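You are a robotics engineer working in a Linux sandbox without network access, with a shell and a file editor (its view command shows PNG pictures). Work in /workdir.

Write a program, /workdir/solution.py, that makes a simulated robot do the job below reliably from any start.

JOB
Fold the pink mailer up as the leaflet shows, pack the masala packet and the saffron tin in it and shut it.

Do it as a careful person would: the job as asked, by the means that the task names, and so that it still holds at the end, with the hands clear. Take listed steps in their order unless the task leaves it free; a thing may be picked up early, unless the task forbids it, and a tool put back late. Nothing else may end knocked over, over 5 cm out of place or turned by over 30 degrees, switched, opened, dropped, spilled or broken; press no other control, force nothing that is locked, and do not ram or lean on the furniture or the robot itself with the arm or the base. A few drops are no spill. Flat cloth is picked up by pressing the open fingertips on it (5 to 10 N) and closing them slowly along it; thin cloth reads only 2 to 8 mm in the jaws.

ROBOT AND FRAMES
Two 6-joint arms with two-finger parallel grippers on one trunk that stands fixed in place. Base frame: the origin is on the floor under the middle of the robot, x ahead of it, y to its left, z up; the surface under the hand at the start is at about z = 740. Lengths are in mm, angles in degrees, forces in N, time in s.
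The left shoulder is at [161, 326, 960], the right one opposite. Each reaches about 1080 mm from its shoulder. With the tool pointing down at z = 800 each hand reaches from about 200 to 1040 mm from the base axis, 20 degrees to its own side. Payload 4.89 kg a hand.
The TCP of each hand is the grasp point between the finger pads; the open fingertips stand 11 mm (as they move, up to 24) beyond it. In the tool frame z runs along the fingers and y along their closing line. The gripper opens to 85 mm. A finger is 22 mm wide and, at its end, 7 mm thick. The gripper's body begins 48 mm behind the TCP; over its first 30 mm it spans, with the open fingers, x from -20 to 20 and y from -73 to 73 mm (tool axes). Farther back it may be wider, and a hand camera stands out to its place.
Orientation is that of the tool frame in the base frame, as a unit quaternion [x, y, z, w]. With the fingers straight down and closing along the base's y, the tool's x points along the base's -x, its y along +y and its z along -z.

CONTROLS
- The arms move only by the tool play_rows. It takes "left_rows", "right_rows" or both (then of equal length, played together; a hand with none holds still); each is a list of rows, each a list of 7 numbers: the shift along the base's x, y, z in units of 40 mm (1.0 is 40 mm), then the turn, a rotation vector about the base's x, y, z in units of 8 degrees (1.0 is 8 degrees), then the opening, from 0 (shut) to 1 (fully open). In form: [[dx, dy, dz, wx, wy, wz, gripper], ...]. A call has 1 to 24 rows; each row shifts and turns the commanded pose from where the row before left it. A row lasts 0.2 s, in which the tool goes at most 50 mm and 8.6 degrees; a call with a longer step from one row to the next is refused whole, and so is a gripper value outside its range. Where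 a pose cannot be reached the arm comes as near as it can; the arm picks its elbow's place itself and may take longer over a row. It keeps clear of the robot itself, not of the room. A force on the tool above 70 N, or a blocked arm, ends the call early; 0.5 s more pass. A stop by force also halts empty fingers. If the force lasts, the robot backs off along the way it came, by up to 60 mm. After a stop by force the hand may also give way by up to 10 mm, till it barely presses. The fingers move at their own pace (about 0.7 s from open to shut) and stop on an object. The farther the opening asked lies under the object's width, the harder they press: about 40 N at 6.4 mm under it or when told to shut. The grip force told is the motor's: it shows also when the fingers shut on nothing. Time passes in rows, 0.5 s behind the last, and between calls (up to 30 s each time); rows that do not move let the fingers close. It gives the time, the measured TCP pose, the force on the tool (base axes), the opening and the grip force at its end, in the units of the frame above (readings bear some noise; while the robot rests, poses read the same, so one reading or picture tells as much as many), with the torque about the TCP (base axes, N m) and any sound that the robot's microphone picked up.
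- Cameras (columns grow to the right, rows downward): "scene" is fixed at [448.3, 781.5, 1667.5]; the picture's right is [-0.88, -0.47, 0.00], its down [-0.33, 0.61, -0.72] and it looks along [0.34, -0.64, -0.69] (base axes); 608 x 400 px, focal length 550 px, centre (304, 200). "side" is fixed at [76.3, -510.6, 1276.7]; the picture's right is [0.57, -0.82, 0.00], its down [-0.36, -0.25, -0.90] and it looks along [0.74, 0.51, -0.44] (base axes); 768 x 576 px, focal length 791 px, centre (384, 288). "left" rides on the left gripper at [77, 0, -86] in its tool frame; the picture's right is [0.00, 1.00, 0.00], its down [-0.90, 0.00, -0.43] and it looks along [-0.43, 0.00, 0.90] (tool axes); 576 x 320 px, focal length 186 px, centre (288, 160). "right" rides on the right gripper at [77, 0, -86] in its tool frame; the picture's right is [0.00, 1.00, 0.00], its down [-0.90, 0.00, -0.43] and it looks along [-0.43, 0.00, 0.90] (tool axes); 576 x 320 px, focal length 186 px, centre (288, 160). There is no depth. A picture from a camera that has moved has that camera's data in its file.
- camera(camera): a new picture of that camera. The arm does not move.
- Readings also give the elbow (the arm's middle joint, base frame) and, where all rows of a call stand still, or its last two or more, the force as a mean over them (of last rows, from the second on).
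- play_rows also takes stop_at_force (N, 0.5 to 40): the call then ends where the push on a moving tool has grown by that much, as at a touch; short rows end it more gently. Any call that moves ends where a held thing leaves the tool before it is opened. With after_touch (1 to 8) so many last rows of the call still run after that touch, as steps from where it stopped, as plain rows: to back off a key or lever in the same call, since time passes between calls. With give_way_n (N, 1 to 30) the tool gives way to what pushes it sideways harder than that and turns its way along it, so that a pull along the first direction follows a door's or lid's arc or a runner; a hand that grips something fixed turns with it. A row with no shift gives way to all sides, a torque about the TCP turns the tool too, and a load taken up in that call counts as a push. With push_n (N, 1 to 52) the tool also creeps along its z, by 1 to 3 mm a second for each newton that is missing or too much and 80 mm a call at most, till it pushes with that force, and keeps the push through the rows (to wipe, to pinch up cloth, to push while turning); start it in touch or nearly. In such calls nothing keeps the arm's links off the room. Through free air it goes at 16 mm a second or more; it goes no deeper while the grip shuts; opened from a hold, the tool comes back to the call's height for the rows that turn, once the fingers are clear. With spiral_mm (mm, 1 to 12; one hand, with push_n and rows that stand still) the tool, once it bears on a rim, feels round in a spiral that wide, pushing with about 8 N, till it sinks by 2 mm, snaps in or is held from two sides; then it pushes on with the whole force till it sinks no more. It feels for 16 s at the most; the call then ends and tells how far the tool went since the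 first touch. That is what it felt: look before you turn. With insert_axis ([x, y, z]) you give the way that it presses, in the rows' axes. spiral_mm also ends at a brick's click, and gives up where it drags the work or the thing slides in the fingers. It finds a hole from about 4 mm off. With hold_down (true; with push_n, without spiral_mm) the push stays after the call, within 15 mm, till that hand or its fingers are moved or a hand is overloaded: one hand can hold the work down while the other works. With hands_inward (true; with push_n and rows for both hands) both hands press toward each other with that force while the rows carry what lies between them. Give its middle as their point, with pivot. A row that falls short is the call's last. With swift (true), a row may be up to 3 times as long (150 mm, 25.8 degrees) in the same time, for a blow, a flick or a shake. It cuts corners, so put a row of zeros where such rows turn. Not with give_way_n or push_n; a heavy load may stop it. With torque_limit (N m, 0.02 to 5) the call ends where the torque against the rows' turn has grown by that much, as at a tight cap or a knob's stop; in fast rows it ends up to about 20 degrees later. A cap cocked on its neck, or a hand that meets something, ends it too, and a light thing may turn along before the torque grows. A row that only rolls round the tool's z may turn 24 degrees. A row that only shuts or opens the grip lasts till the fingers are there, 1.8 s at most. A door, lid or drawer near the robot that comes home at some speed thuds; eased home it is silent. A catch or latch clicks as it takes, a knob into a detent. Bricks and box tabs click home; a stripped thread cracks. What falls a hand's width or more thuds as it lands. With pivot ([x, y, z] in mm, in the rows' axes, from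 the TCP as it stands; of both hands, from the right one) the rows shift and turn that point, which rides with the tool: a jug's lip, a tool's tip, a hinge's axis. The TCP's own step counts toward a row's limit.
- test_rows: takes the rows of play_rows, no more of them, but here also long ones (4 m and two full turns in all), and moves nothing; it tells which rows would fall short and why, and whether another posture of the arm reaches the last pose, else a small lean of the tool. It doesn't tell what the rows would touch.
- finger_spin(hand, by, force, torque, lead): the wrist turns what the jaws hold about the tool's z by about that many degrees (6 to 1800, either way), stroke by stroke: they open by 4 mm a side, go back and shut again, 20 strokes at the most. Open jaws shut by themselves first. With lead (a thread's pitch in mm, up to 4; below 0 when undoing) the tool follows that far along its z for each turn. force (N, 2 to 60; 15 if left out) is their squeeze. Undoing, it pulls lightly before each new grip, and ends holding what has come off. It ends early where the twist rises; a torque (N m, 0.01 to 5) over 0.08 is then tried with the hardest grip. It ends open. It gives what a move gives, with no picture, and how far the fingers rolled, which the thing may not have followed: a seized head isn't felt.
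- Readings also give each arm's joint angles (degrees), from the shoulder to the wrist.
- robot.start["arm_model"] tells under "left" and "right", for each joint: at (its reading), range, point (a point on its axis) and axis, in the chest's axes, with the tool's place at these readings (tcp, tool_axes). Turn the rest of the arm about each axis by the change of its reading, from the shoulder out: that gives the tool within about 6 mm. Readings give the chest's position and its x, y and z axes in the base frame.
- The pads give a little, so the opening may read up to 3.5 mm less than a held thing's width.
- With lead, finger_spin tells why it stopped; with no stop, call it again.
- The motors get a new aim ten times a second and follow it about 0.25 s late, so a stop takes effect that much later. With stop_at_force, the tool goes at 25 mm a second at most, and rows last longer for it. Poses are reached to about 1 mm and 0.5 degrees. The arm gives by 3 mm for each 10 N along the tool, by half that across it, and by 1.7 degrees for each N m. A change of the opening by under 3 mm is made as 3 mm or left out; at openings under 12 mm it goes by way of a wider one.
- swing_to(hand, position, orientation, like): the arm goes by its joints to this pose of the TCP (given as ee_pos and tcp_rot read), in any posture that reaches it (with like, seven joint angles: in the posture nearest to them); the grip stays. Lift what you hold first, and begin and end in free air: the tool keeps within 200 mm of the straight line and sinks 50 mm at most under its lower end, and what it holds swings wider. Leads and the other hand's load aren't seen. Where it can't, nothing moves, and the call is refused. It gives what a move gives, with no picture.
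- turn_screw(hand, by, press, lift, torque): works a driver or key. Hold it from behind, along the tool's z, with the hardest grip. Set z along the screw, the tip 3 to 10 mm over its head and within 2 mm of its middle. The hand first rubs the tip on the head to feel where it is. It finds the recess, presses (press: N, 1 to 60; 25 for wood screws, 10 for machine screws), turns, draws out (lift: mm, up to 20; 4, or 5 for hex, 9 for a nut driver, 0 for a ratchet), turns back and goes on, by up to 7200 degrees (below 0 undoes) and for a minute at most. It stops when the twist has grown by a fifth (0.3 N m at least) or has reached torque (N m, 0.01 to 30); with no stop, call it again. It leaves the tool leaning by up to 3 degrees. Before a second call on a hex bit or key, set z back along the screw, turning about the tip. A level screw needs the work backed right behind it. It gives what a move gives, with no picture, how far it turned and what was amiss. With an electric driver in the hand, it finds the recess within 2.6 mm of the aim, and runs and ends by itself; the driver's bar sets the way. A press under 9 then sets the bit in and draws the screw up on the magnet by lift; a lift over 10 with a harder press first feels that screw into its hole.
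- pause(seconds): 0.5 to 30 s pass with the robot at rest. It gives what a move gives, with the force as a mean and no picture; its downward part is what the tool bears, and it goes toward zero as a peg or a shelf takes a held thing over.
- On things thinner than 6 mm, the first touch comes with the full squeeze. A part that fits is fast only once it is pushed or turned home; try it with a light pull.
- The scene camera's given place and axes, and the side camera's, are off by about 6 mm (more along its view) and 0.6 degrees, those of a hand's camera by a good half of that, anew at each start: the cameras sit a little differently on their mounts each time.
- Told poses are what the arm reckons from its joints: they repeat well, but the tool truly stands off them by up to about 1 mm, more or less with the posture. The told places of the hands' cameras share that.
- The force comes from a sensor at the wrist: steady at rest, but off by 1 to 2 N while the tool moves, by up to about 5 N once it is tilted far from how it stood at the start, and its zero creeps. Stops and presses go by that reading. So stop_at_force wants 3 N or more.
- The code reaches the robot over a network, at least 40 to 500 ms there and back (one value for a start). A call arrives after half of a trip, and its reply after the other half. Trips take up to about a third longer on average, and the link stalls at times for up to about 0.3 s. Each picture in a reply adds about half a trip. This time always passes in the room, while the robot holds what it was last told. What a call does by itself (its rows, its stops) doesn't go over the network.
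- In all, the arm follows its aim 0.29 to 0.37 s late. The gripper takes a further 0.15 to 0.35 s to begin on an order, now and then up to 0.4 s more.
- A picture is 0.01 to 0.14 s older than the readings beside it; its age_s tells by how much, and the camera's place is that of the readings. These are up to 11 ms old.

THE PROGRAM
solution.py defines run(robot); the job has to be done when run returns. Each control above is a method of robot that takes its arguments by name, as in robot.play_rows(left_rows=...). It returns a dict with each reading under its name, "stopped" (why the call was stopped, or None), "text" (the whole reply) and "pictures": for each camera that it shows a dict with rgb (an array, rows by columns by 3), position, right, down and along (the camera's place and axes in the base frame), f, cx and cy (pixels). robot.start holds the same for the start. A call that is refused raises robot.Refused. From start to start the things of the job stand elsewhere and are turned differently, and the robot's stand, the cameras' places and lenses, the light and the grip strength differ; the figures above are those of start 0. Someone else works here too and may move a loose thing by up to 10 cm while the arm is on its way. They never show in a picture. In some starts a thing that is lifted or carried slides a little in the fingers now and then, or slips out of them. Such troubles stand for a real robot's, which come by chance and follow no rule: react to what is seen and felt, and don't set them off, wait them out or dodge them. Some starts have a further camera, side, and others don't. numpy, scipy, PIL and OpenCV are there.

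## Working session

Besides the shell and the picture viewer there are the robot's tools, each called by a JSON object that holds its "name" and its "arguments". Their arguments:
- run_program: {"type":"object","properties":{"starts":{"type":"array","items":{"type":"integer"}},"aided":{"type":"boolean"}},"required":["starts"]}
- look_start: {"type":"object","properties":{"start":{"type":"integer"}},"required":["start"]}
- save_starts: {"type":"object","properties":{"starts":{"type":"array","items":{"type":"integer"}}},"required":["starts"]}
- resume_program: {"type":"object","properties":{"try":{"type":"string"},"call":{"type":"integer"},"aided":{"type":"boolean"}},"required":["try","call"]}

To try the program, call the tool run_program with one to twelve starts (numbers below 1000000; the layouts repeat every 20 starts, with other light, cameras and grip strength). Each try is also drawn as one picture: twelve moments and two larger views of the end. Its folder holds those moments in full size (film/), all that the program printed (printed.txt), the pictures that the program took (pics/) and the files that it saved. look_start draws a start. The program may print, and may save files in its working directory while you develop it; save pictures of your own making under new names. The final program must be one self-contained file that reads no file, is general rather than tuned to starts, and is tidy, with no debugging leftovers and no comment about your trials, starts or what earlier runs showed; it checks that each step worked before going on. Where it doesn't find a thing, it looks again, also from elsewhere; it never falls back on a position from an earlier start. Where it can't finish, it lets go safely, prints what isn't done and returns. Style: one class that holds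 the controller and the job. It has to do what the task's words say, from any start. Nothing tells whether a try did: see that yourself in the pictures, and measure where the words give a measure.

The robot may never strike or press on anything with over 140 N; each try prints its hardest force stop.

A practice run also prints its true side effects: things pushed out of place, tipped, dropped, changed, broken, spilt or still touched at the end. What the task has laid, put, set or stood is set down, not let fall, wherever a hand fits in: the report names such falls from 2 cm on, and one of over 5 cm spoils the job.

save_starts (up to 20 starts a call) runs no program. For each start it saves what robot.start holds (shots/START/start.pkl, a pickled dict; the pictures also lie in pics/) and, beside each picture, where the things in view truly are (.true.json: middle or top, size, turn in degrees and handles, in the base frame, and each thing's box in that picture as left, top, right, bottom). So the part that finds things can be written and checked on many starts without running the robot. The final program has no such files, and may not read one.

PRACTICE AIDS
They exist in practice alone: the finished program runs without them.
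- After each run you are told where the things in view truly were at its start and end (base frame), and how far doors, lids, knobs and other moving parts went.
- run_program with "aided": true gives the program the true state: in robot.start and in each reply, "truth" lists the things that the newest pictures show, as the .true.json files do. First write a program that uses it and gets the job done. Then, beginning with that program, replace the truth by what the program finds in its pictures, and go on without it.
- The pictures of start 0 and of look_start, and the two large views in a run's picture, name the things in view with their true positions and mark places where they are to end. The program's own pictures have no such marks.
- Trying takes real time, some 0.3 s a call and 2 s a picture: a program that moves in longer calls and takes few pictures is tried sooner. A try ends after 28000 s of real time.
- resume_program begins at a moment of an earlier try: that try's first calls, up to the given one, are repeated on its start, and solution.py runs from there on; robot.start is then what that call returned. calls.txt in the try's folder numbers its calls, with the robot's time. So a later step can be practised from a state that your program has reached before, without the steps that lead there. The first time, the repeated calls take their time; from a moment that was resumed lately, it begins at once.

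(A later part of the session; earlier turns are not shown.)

View /workdir/v/scenes0.png

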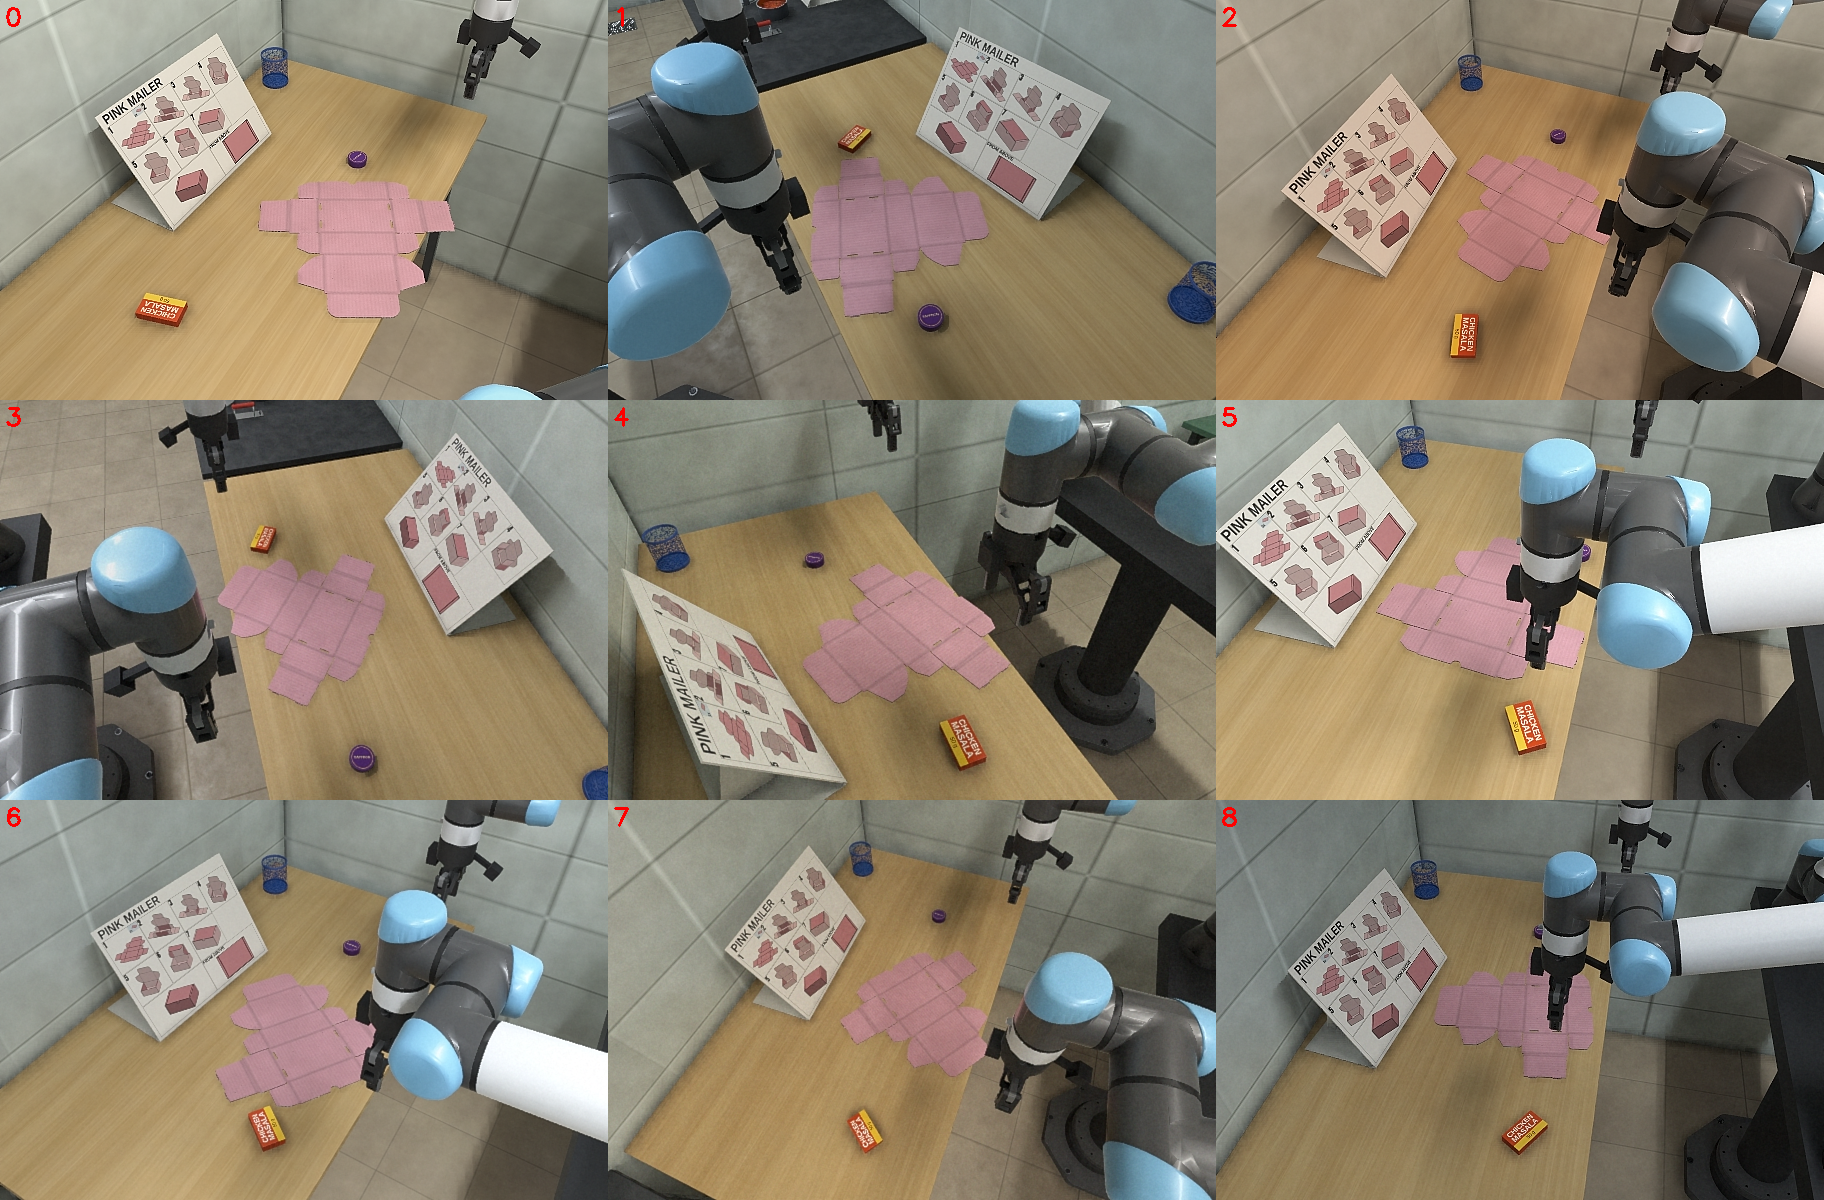

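View /workdir/v/scenes1.png

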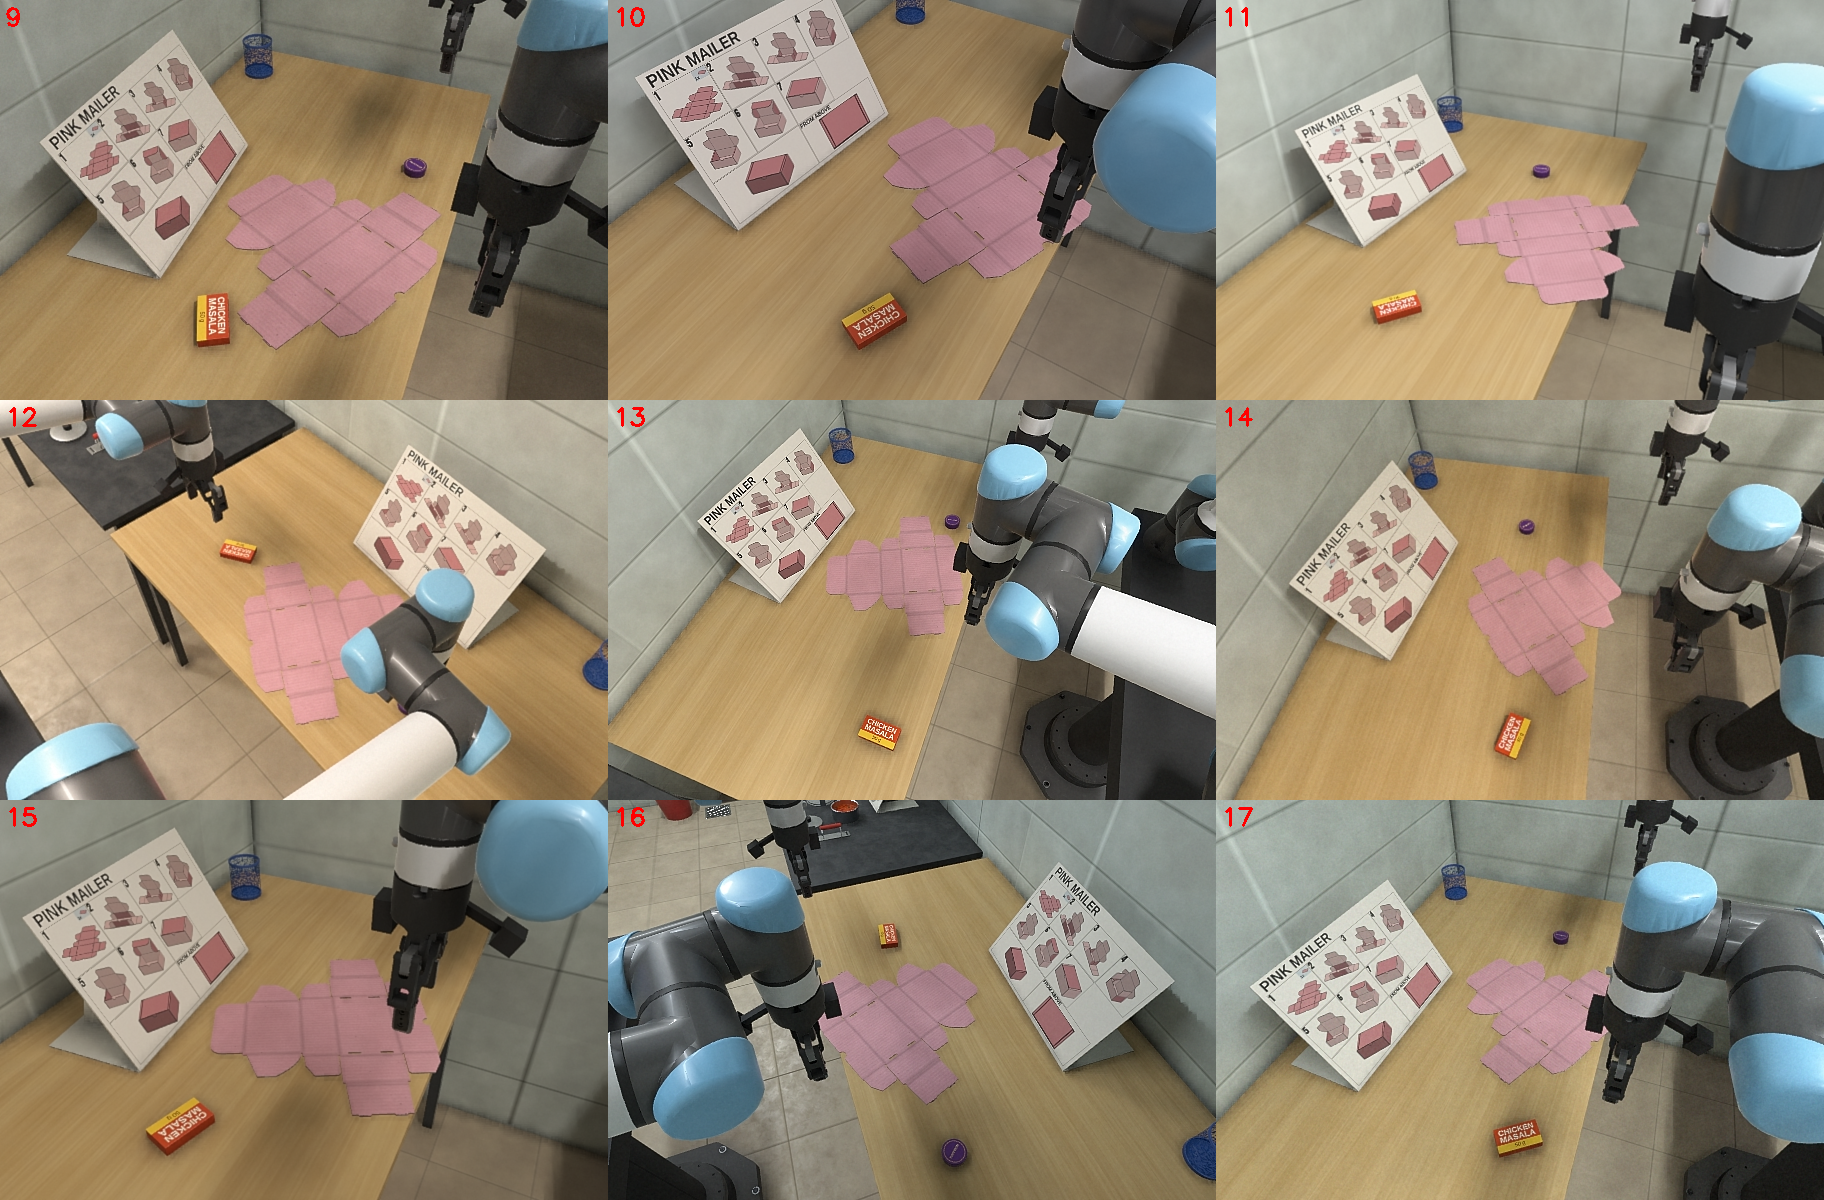

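```bash
cd /workdir; python3 -c "import mujoco; print(mujoco.__version__)"; python3 -c "
import importlib.metadata as m
print(sorted((d.metadata['Name'],d.version) for d in m.distributions()))"; which gcc g++ cc
```

```text
3.10.0
[('PyOpenGL', '3.1.10'), ('absl-py', '2.2.2'), ('etils', '1.12.0'), ('fsspec', '2024.12.0'), ('glfw', '2.10.0'), ('importlib_resources', '6.4.4'), ('mujoco', '3.10.0'), ('numpy', '2.3.5'), ('opencv-python-headless', '4.12.0.88'), ('pillow', '12.3.0'), ('scipy', '1.16.1'), ('typing_extensions', '4.15.0'), ('zipp', '3.21.0')]which: no gcc in (/usr/local/sbin:/usr/local/bin:/usr/sbin:/usr/bin:/sbin:/bin)
which: no g++ in (/usr/local/sbin:/usr/local/bin:/usr/sbin:/usr/bin:/sbin:/bin)
which: no cc in (/usr/local/sbin:/usr/local/bin:/usr/sbin:/usr/bin:/sbin:/bin)
```

```bash
cd /workdir; python3 -c "
import pickle,cv2,numpy as np
ims=[]
for s in range(20):
    d=pickle.load(open(f'shots/{s}/start.pkl','rb'))
    im=cv2.resize(d['pictures']['side']['rgb'][:,:,::-1],(480,360),interpolation=cv2.INTER_AREA).copy()
    cv2.putText(im,str(s),(5,25),0,0.8,(0,0,255),2)
    ims.append(im)
cv2.imwrite(f'v/sides.png',np.vstack([np.hstack(ims[i*4:i*4+4]) for i in range(5)]))
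"
```

```text
(no output)
```

View /workdir/v/sides.png

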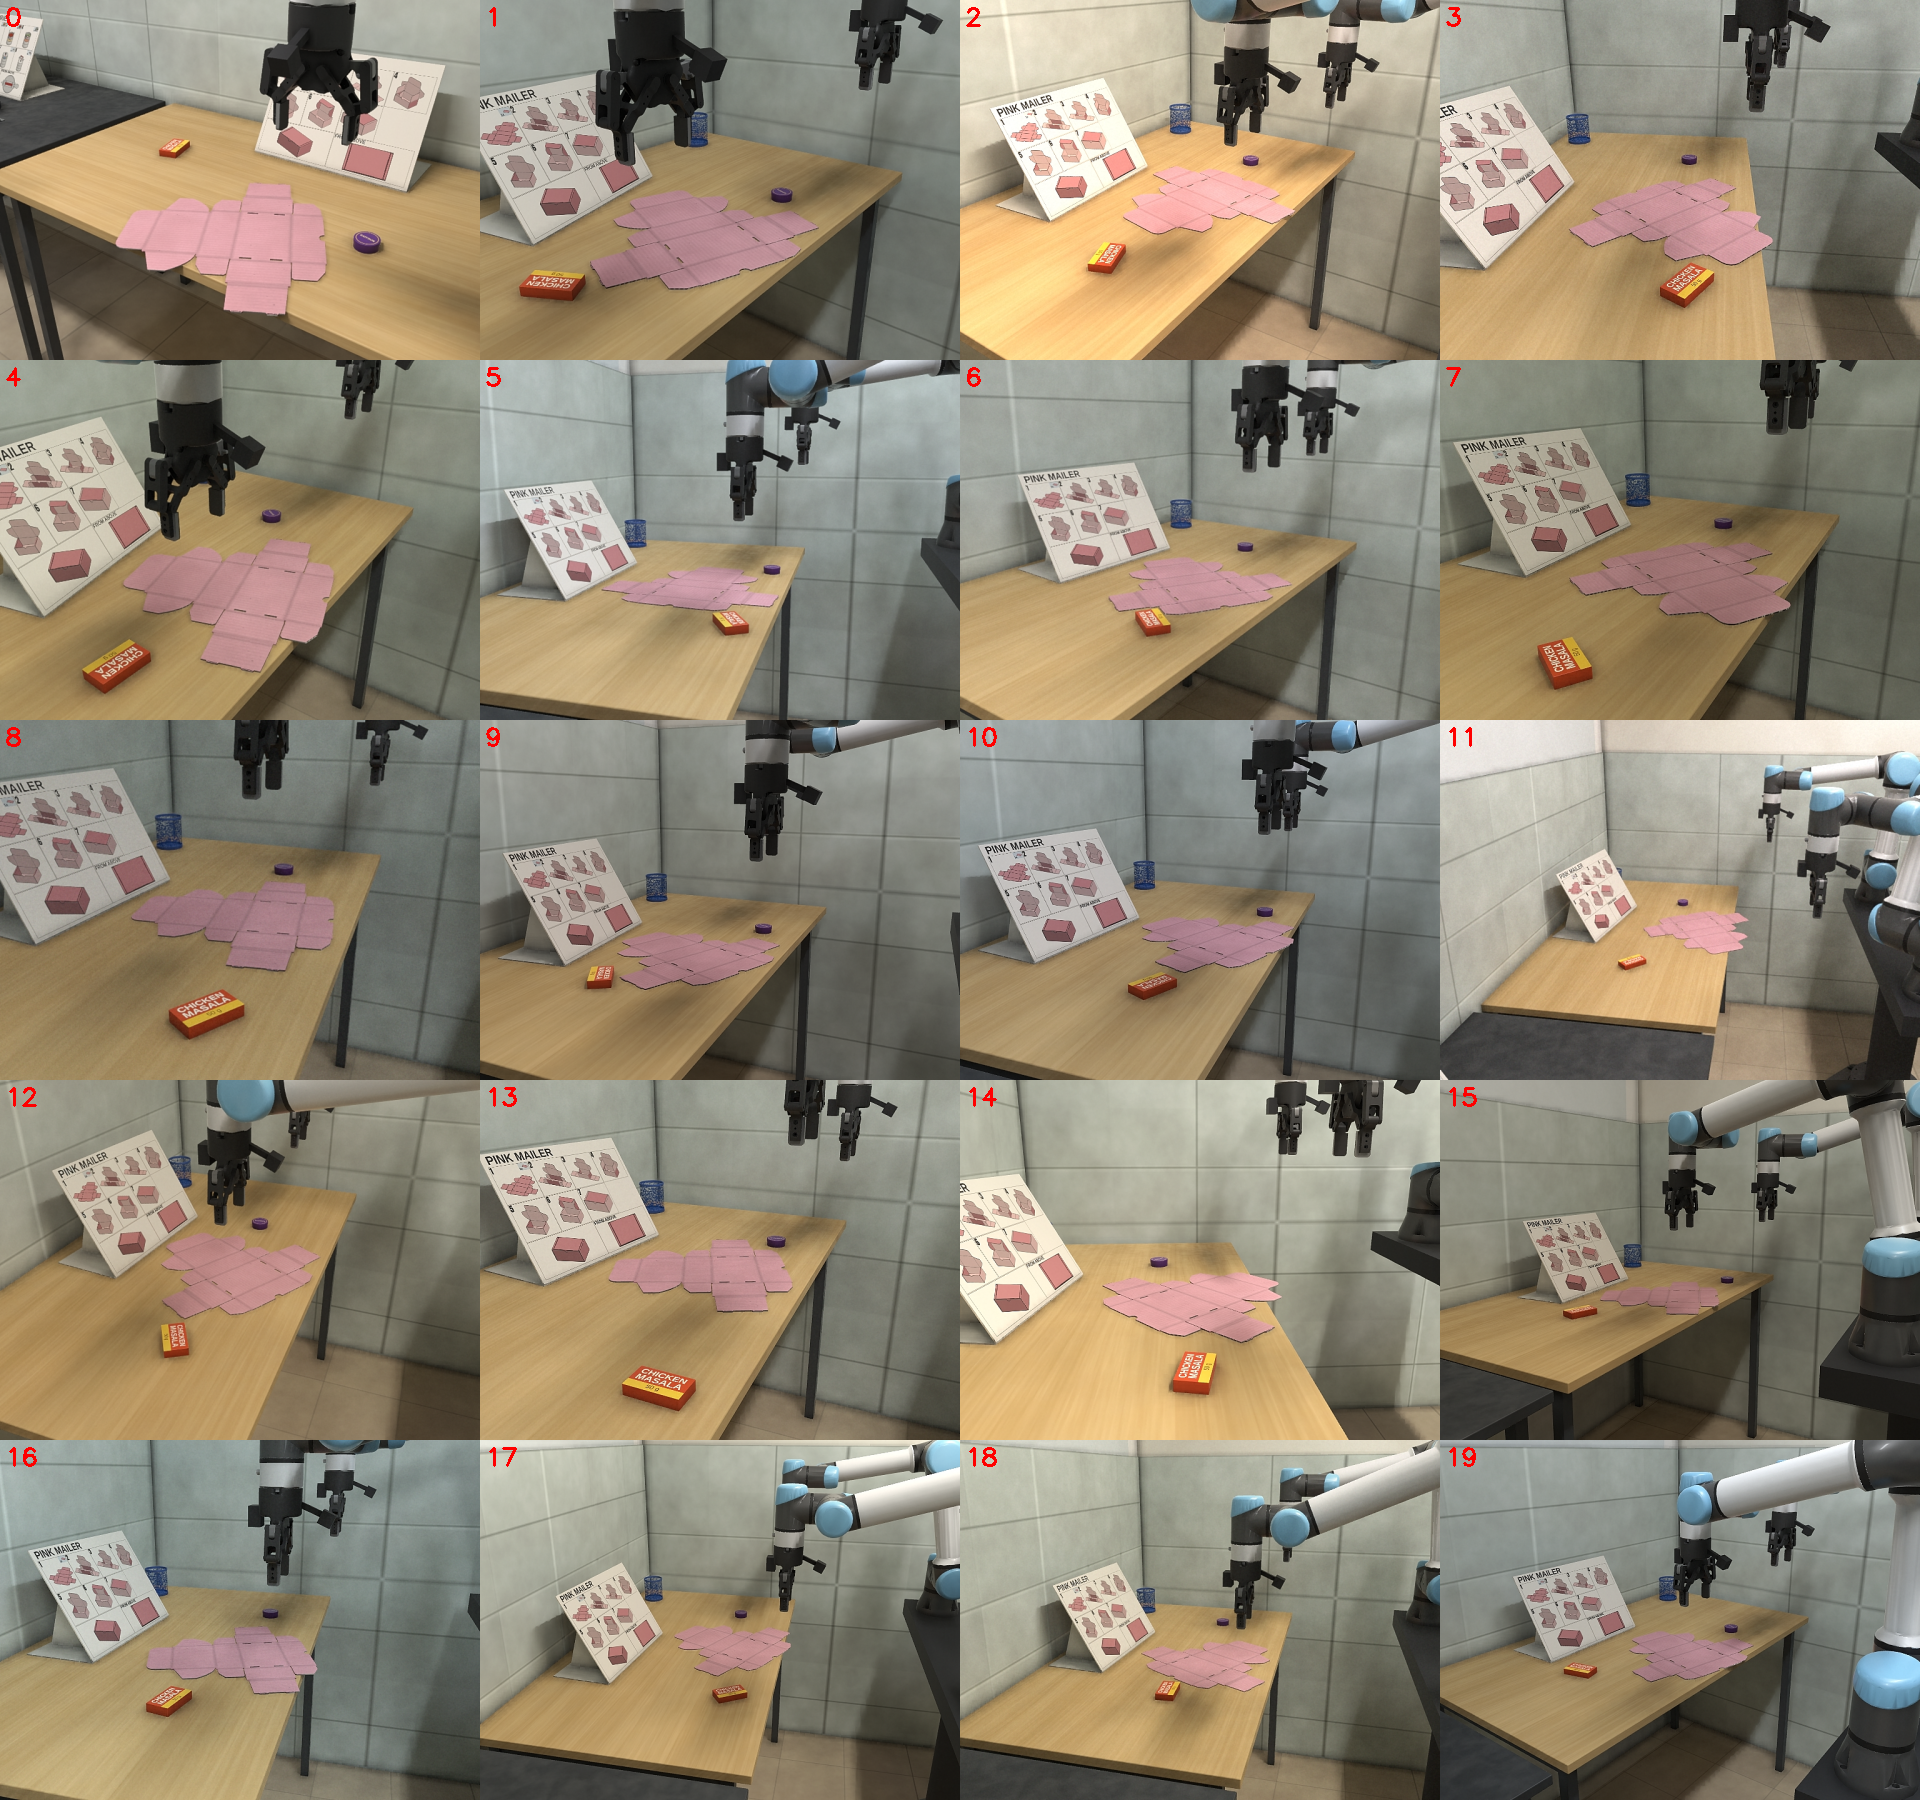

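```bash
cd /workdir; cat > util.py <<'E'
import pickle,json,glob,numpy as np,cv2
def load(s): return pickle.load(open(f'/workdir/shots/{s}/start.pkl','rb'))
def truth(s):
    th={}
    for f in glob.glob(f'/workdir/shots/{s}/pics/*.true.json'):
        for t in json.load(open(f))['things']: th[t['name']]=t
    return th
def ray(p,u,v):
    d=np.array(p['along'])+np.array(p['right'])*(u-p['cx'])/p['f']+np.array(p['down'])*(v-p['cy'])/p['f']
    return d
def onz(p,u,v,z):
    d=ray(p,u,v); o=np.array(p['position']); return o+d*(z-o[2])/d[2]
def proj(p,X):
    X=np.asarray(X,float)-np.array(p['position'])
    z=X@np.array(p['along'])
    return np.stack([p['cx']+p['f']*(X@np.array(p['right']))/z,p['cy']+p['f']*(X@np.array(p['down']))/z],-1)
def loadpic(path):
    p=json.load(open(path.replace('.png','.json'))); p['rgb']=cv2.imread(path)[:,:,::-1].copy(); return p
def ortho(p,c,ax,ay,w,h,res):
    xs=(np.arange(w)-w/2)*res; ys=(np.arange(h)-h/2)*res
    X=np.asarray(c)+xs[None,:,None]*np.asarray(ax)+ys[:,None,None]*np.asarray(ay)
    uv=(proj(p,X)-0.5).astype(np.float32)
    return cv2.remap(p['rgb'],uv[...,0],uv[...,1],cv2.INTER_CUBIC)
E
python3 -c "
from util import *
p=load(0)['pictures']['scene']
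for uv in [(175,229),(271,137),(113,201),(485,118),(325,399),(274,80)]: print(uv,onz(p,*uv,740))
rows=[]
for s in range(20):
    p=load(s)['pictures']['scene']
    rows.append(ortho(p,[900,0,740],[0,-1,0],[-1,0,0],480,300,3)[:,:,::-1].copy())
    im=rows[-1]
    cv2.putText(im,str(s),(5,25),0,0.8,(0,0,255),2)
    for x in (600,1100): cv2.line(im,(0,int(150-(x-900)/3)),(480,int(150-(x-900)/3)),(0,255,0),1)
    cv2.line(im,(240,0),(240,300),(0,255,0),1)
cv2.imwrite('v/tops.png',np.vstack([np.hstack(rows[i*4:i*4+4]) for i in range(5)]))
"
```

```text
(175, 229) [1127.338904    151.91257598  740.        ]
(271, 137) [1111.60961395 -255.99648816  740.        ]
(113, 201) [1319.29790204  148.59660455  740.        ]
(485, 118) [ 611.4558287  -628.68231878  740.        ]
(325, 399) [634.78362659 356.95263705 740.        ]
(274, 80) [1256.15174221 -517.01219316  740.        ]
```

View /workdir/v/tops.png

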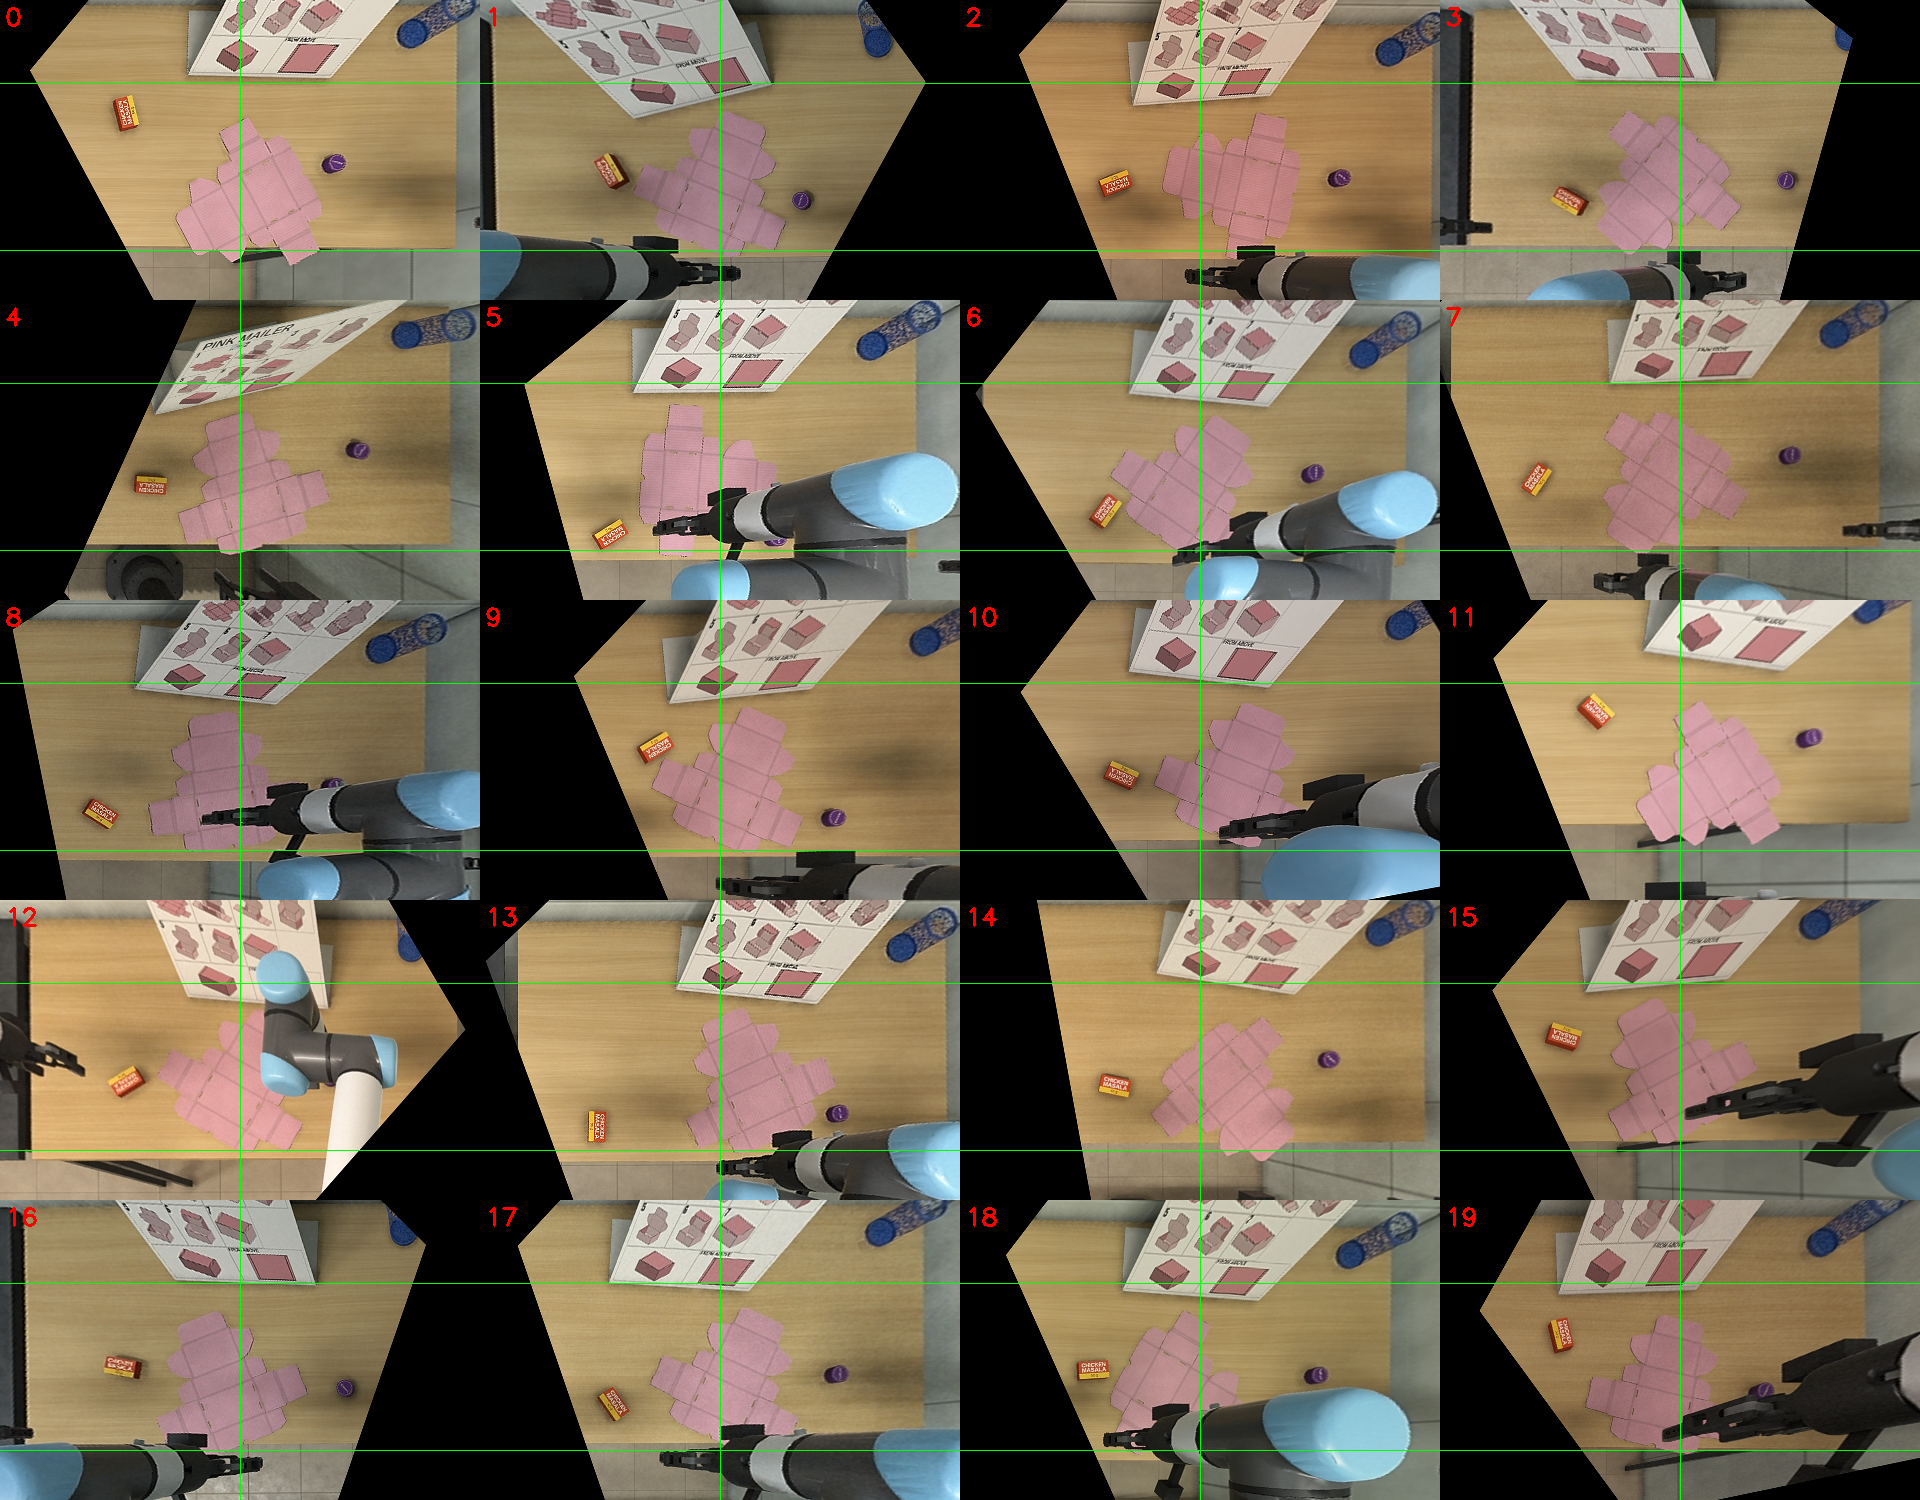

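```bash
cd /workdir; cat > solution.py <<'E'
import numpy as np, os, json, pickle
from scipy.spatial.transform import Rotation as Rot
def run(robot):
    print(os.getcwd(), os.listdir('.'), os.path.exists('/workdir/util.py'))
    print(json.dumps(robot.start.get('truth'))[:6000])
    print([a for a in dir(robot) if not a.startswith('_')])
    st={'r':robot.start}
    def go(h,p,R,g=1.0):
        r=st['r']
        p0=np.array(r[h+'_ee_pos']);R0=Rot.from_quat(r[h+'_tcp_rot'])
        d=np.array(p)-p0; w=np.degrees((R*R0.inv()).as_rotvec())
        n=int(max(1,np.ceil(np.linalg.norm(d)/40),np.ceil(np.linalg.norm(w)/8)))
        rows=[[*(d/40/n),*(w/8/n),g]]*n
        for i in range(0,n,24):
            r=robot.play_rows(**{h+'_rows':[list(map(float,x)) for x in rows[i:i+24]]})
        st['r']=r
        print(r['text'], list(r['pictures']))
    D=Rot.from_quat([0,1,0,0])
    def Ry(a): return Rot.from_euler('y',a,degrees=True)
    go('right',[800,-100,950],Ry(25)*D); robot.camera(camera='right')
    go('right',[800,-100,850],Ry(10)*D); robot.camera(camera='right')
    go('right',[900,-50,950],Ry(-40)*D); robot.camera(camera='right')
    for y in (-200,-100,0,80):
        go('right',[1100,y,950],Ry(-30)*D); robot.camera(camera='right')
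    for y in (80,-30,-150):
        go('right',[1060,y,870],Ry(-30)*D); robot.camera(camera='right')
    go('right',[800,-300,1000],D)
    robot.camera(camera='side');robot.camera(camera='scene')
    open('hello.txt','w').write('x')
E
```

```text
(no output)
```

{"name": "run_program", "arguments": {"starts": [0], "aided": true}}

```text
start 0: the program ran to its end; ended at 25 s after 23 calls; force stops 0; side effects: none; picture: runs/002_start0/film.png
truly, at the start (base frame, mm): pink mailer middle [784.0, -75.0, 741.0], turned 28.0 degrees; masala packet middle [1009.0, 354.0, 749.0], turned 14.0 degrees; pink mailer inside top [782.0, -71.0, 743.0], turned 28.0 degrees; saffron tin middle [863.0, -256.0, 749.0], turned -104.0 degrees; pink mailer left inner wall middle [615.0, -166.0, 741.0], turned to -0.0 degrees (shut 90.0, open 0.0); pink mailer left wall top middle [646.0, -150.0, 741.0], turned to -0.0 degrees (shut 90.0, open 0.0); pink mailer left front ear middle [729.0, -202.0, 741.0], turned to -0.0 degrees (shut 90.0, open 0.0); pink mailer left outer wall middle [678.0, -132.0, 741.0], turned to -0.0 degrees (shut 90.0, open 0.0); pink mailer left back ear middle [648.0, -52.0, 741.0], turned to 0.0 degrees (shut 90.0, open 0.0); pink mailer front wall middle [825.0, -151.0, 741.0], turned to 0.0 degrees (shut 90.0, open 0.0); pink mailer left lid wing middle [614.0, 28.0, 741.0], turned to 0.0 degrees (shut 90.0, open 0.0); pink mailer back wall middle [743.0, 1.0, 741.0], turned to -0.0 degrees (shut 90.0, open 0.0)
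truly, at the end (base frame, mm): pink mailer middle [784.0, -75.0, 741.0], turned 28.0 degrees; masala packet middle [1009.0, 354.0, 749.0], turned 14.0 degrees; pink mailer inside top [782.0, -71.0, 743.0], turned 28.0 degrees; saffron tin middle [863.0, -256.0, 749.0], turned -104.0 degrees; pink mailer left front ear middle [729.0, -202.0, 741.0], turned to -0.0 degrees (shut 90.0, open 0.0); pink mailer front wall middle [825.0, -151.0, 741.0], turned to 0.0 degrees (shut 90.0, open 0.0); pink mailer left outer wall middle [678.0, -132.0, 741.0], turned to -0.0 degrees (shut 90.0, open 0.0); pink mailer left wall top middle [646.0, -150.0, 741.0], turned to -0.0 degrees (shut 90.0, open 0.0); pink mailer left inner wall middle [615.0, -166.0, 741.0], turned to -0.0 degrees (shut 90.0, open 0.0); pink mailer right front ear middle [920.0, -98.0, 741.0], turned to -0.0 degrees (shut 90.0, open 0.0); pink mailer left back ear middle [648.0, -52.0, 741.0], turned to 0.0 degrees (shut 90.0, open 0.0); pink mailer right outer wall middle [890.0, -17.0, 741.0], turned to -0.0 degrees (shut 90.0, open 0.0); pink mailer back wall middle [743.0, 1.0, 741.0], turned to -0.0 degrees (shut 90.0, open 0.0); pink mailer right wall top middle [922.0, 0.0, 741.0], turned to 0.0 degrees (shut 90.0, open 0.0); pink mailer right inner wall middle [953.0, 16.0, 741.0], turned to 0.0 degrees (shut 90.0, open 0.0); pink mailer right back ear middle [839.0, 52.0, 741.0], turned to 0.0 degrees (shut 90.0, open 0.0)
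truly, parts that move: pink mailer left inner wall turns from 90 (shut) to 0 (open) degrees: -0 at the start, -0 to -0 on the way, -0 at the end; pink mailer left wall top turns from 90 (shut) to 0 (open) degrees: -0 at the start, -0 to -0 on the way, -0 at the end; pink mailer left front ear turns from 90 (shut) to 0 (open) degrees: -0 at the start, -0 to -0 on the way, -0 at the end; pink mailer left outer wall turns from 90 (shut) to 0 (open) degrees: -0 at the start, -0 to -0 on the way, -0 at the end; pink mailer left back ear turns from 90 (shut) to 0 (open) degrees: 0 at the start, 0 to 0 on the way, 0 at the end; pink mailer front wall turns from 90 (shut) to 0 (open) degrees: 0 at the start, 0 to 0 on the way, 0 at the end; pink mailer left lid wing turns from 90 (shut) to 0 (open) degrees: 0 at the start, 0 to 0 on the way, 0 at the end; pink mailer back wall turns from 90 (shut) to 0 (open) degrees: -0 at the start, -0 to -0 on the way, -0 at the end
orce: [0.3, 0.8, -0.7]
left_torque: [-0.11, 0.04, -0.01]
left_gripper_width: 85.2
left_finger_force: 0.0
left_joint angles: [-47.0, -14.7, 0.0, 117.0, 102.3, 90.0, -46.9]
left_elbow: [-8.1, 336.0, 1370.9]
right_ee_pos: [1049.5, -144.1, 941.2]
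right_tcp_rot: [-0.001, 0.959, 0.002, 0.283]
right_force: [-0.1, -0.4, -0.2]
right_torque: [0.02, -0.05, 0.05]
right_gripper_width: 85.2
right_finger_force: 0.0
right_joint angles: [9.2, 80.3, 0.0, 1.1, 114.1, 94.7, 7.6]
right_elbow: [471.9, -346.3, 1031.8]
right hand out of reach, approached as far as the arm can: row 1 (row 1: joint 3 at its end (1 is at the shoulder); short by 30.0 mm and 1.0 degrees)
right joints allow a turn about the tool's z of: [160.0, -180.0]
chest position: [-0.0, 0.1, 960.0]
chest axes: [[1.0, 0.0, 0.0], [0.0, 1.0, -0.0001], [0.0, 0.0001, 1.0]] []
t: 20.8
left_ee_pos: [414.0, 602.6, 1045.3]
left_tcp_rot: [0.0, 1.0, 0.0, 0.0]
left_force: [0.0, 0.8, -0.3]
left_torque: [-0.13, 0.01, -0.01]
left_gripper_width: 85.2
left_finger_force: 0.1
left_joint angles: [-47.0, -14.7, 0.0, 117.0, 102.3, 90.0, -47.0]
left_elbow: [-8.1, 336.0, 1370.9]
right_ee_pos: [1051.3, -146.2, 918.4]
right_tcp_rot: [-0.001, 0.961, 0.004, 0.278]
right_force: [0.0, 0.0, -0.2]
right_torque: [-0.02, -0.04, -0.01]
right_gripper_width: 85.2
right_finger_force: 0.1
right_joint angles: [9.0, 80.2, 0.0, 4.2, 116.5, 94.3, 7.6]
right_elbow: [472.8, -348.0, 1032.0]
right hand out of reach, approached as far as the arm can: row 1 (row 1: joint 3 at its end (1 is at the shoulder); short by 12.0 mm and 1.0 degrees)
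right joints allow a turn about the tool's z of: [160.0, -180.0]
chest position: [0.1, 0.0, 960.0]
chest axes: [[1.0, 0.0, -0.0001], [0.0, 1.0, 0.0], [0.0001, 0.0, 1.0]] []
t: 23.8
left_ee_pos: [414.1, 602.6, 1045.2]
left_tcp_rot: [0.0, 1.0, -0.001, 0.0]
left_force: [-0.2, 0.9, -0.9]
left_torque: [-0.12, -0.03, -0.02]
left_gripper_width: 85.2
left_finger_force: 0.0
left_joint angles: [-47.0, -14.7, 0.0, 117.0, 102.3, 90.0, -46.9]
left_elbow: [-8.1, 336.0, 1370.9]
right_ee_pos: [799.5, -299.5, 999.1]
right_tcp_rot: [-0.003, 1.0, 0.0, 0.003]
right_force: [0.2, -0.3, -0.3]
right_torque: [0.02, 0.02, 0.02]
right_gripper_width: 85.2
right_finger_force: 0.0
right_joint angles: [-1.0, 35.9, 0.0, 63.4, 99.5, 90.0, -1.4]
right_elbow: [309.0, -418.1, 1304.0]
right joints allow a turn about the tool's z of: [170.0, -170.0]
chest position: [0.1, 0.0, 960.0]
chest axes: [[1.0, -0.0001, -0.0001], [0.0001, 1.0, 0.0], [0.0001, 0.0, 1.0]] []
```

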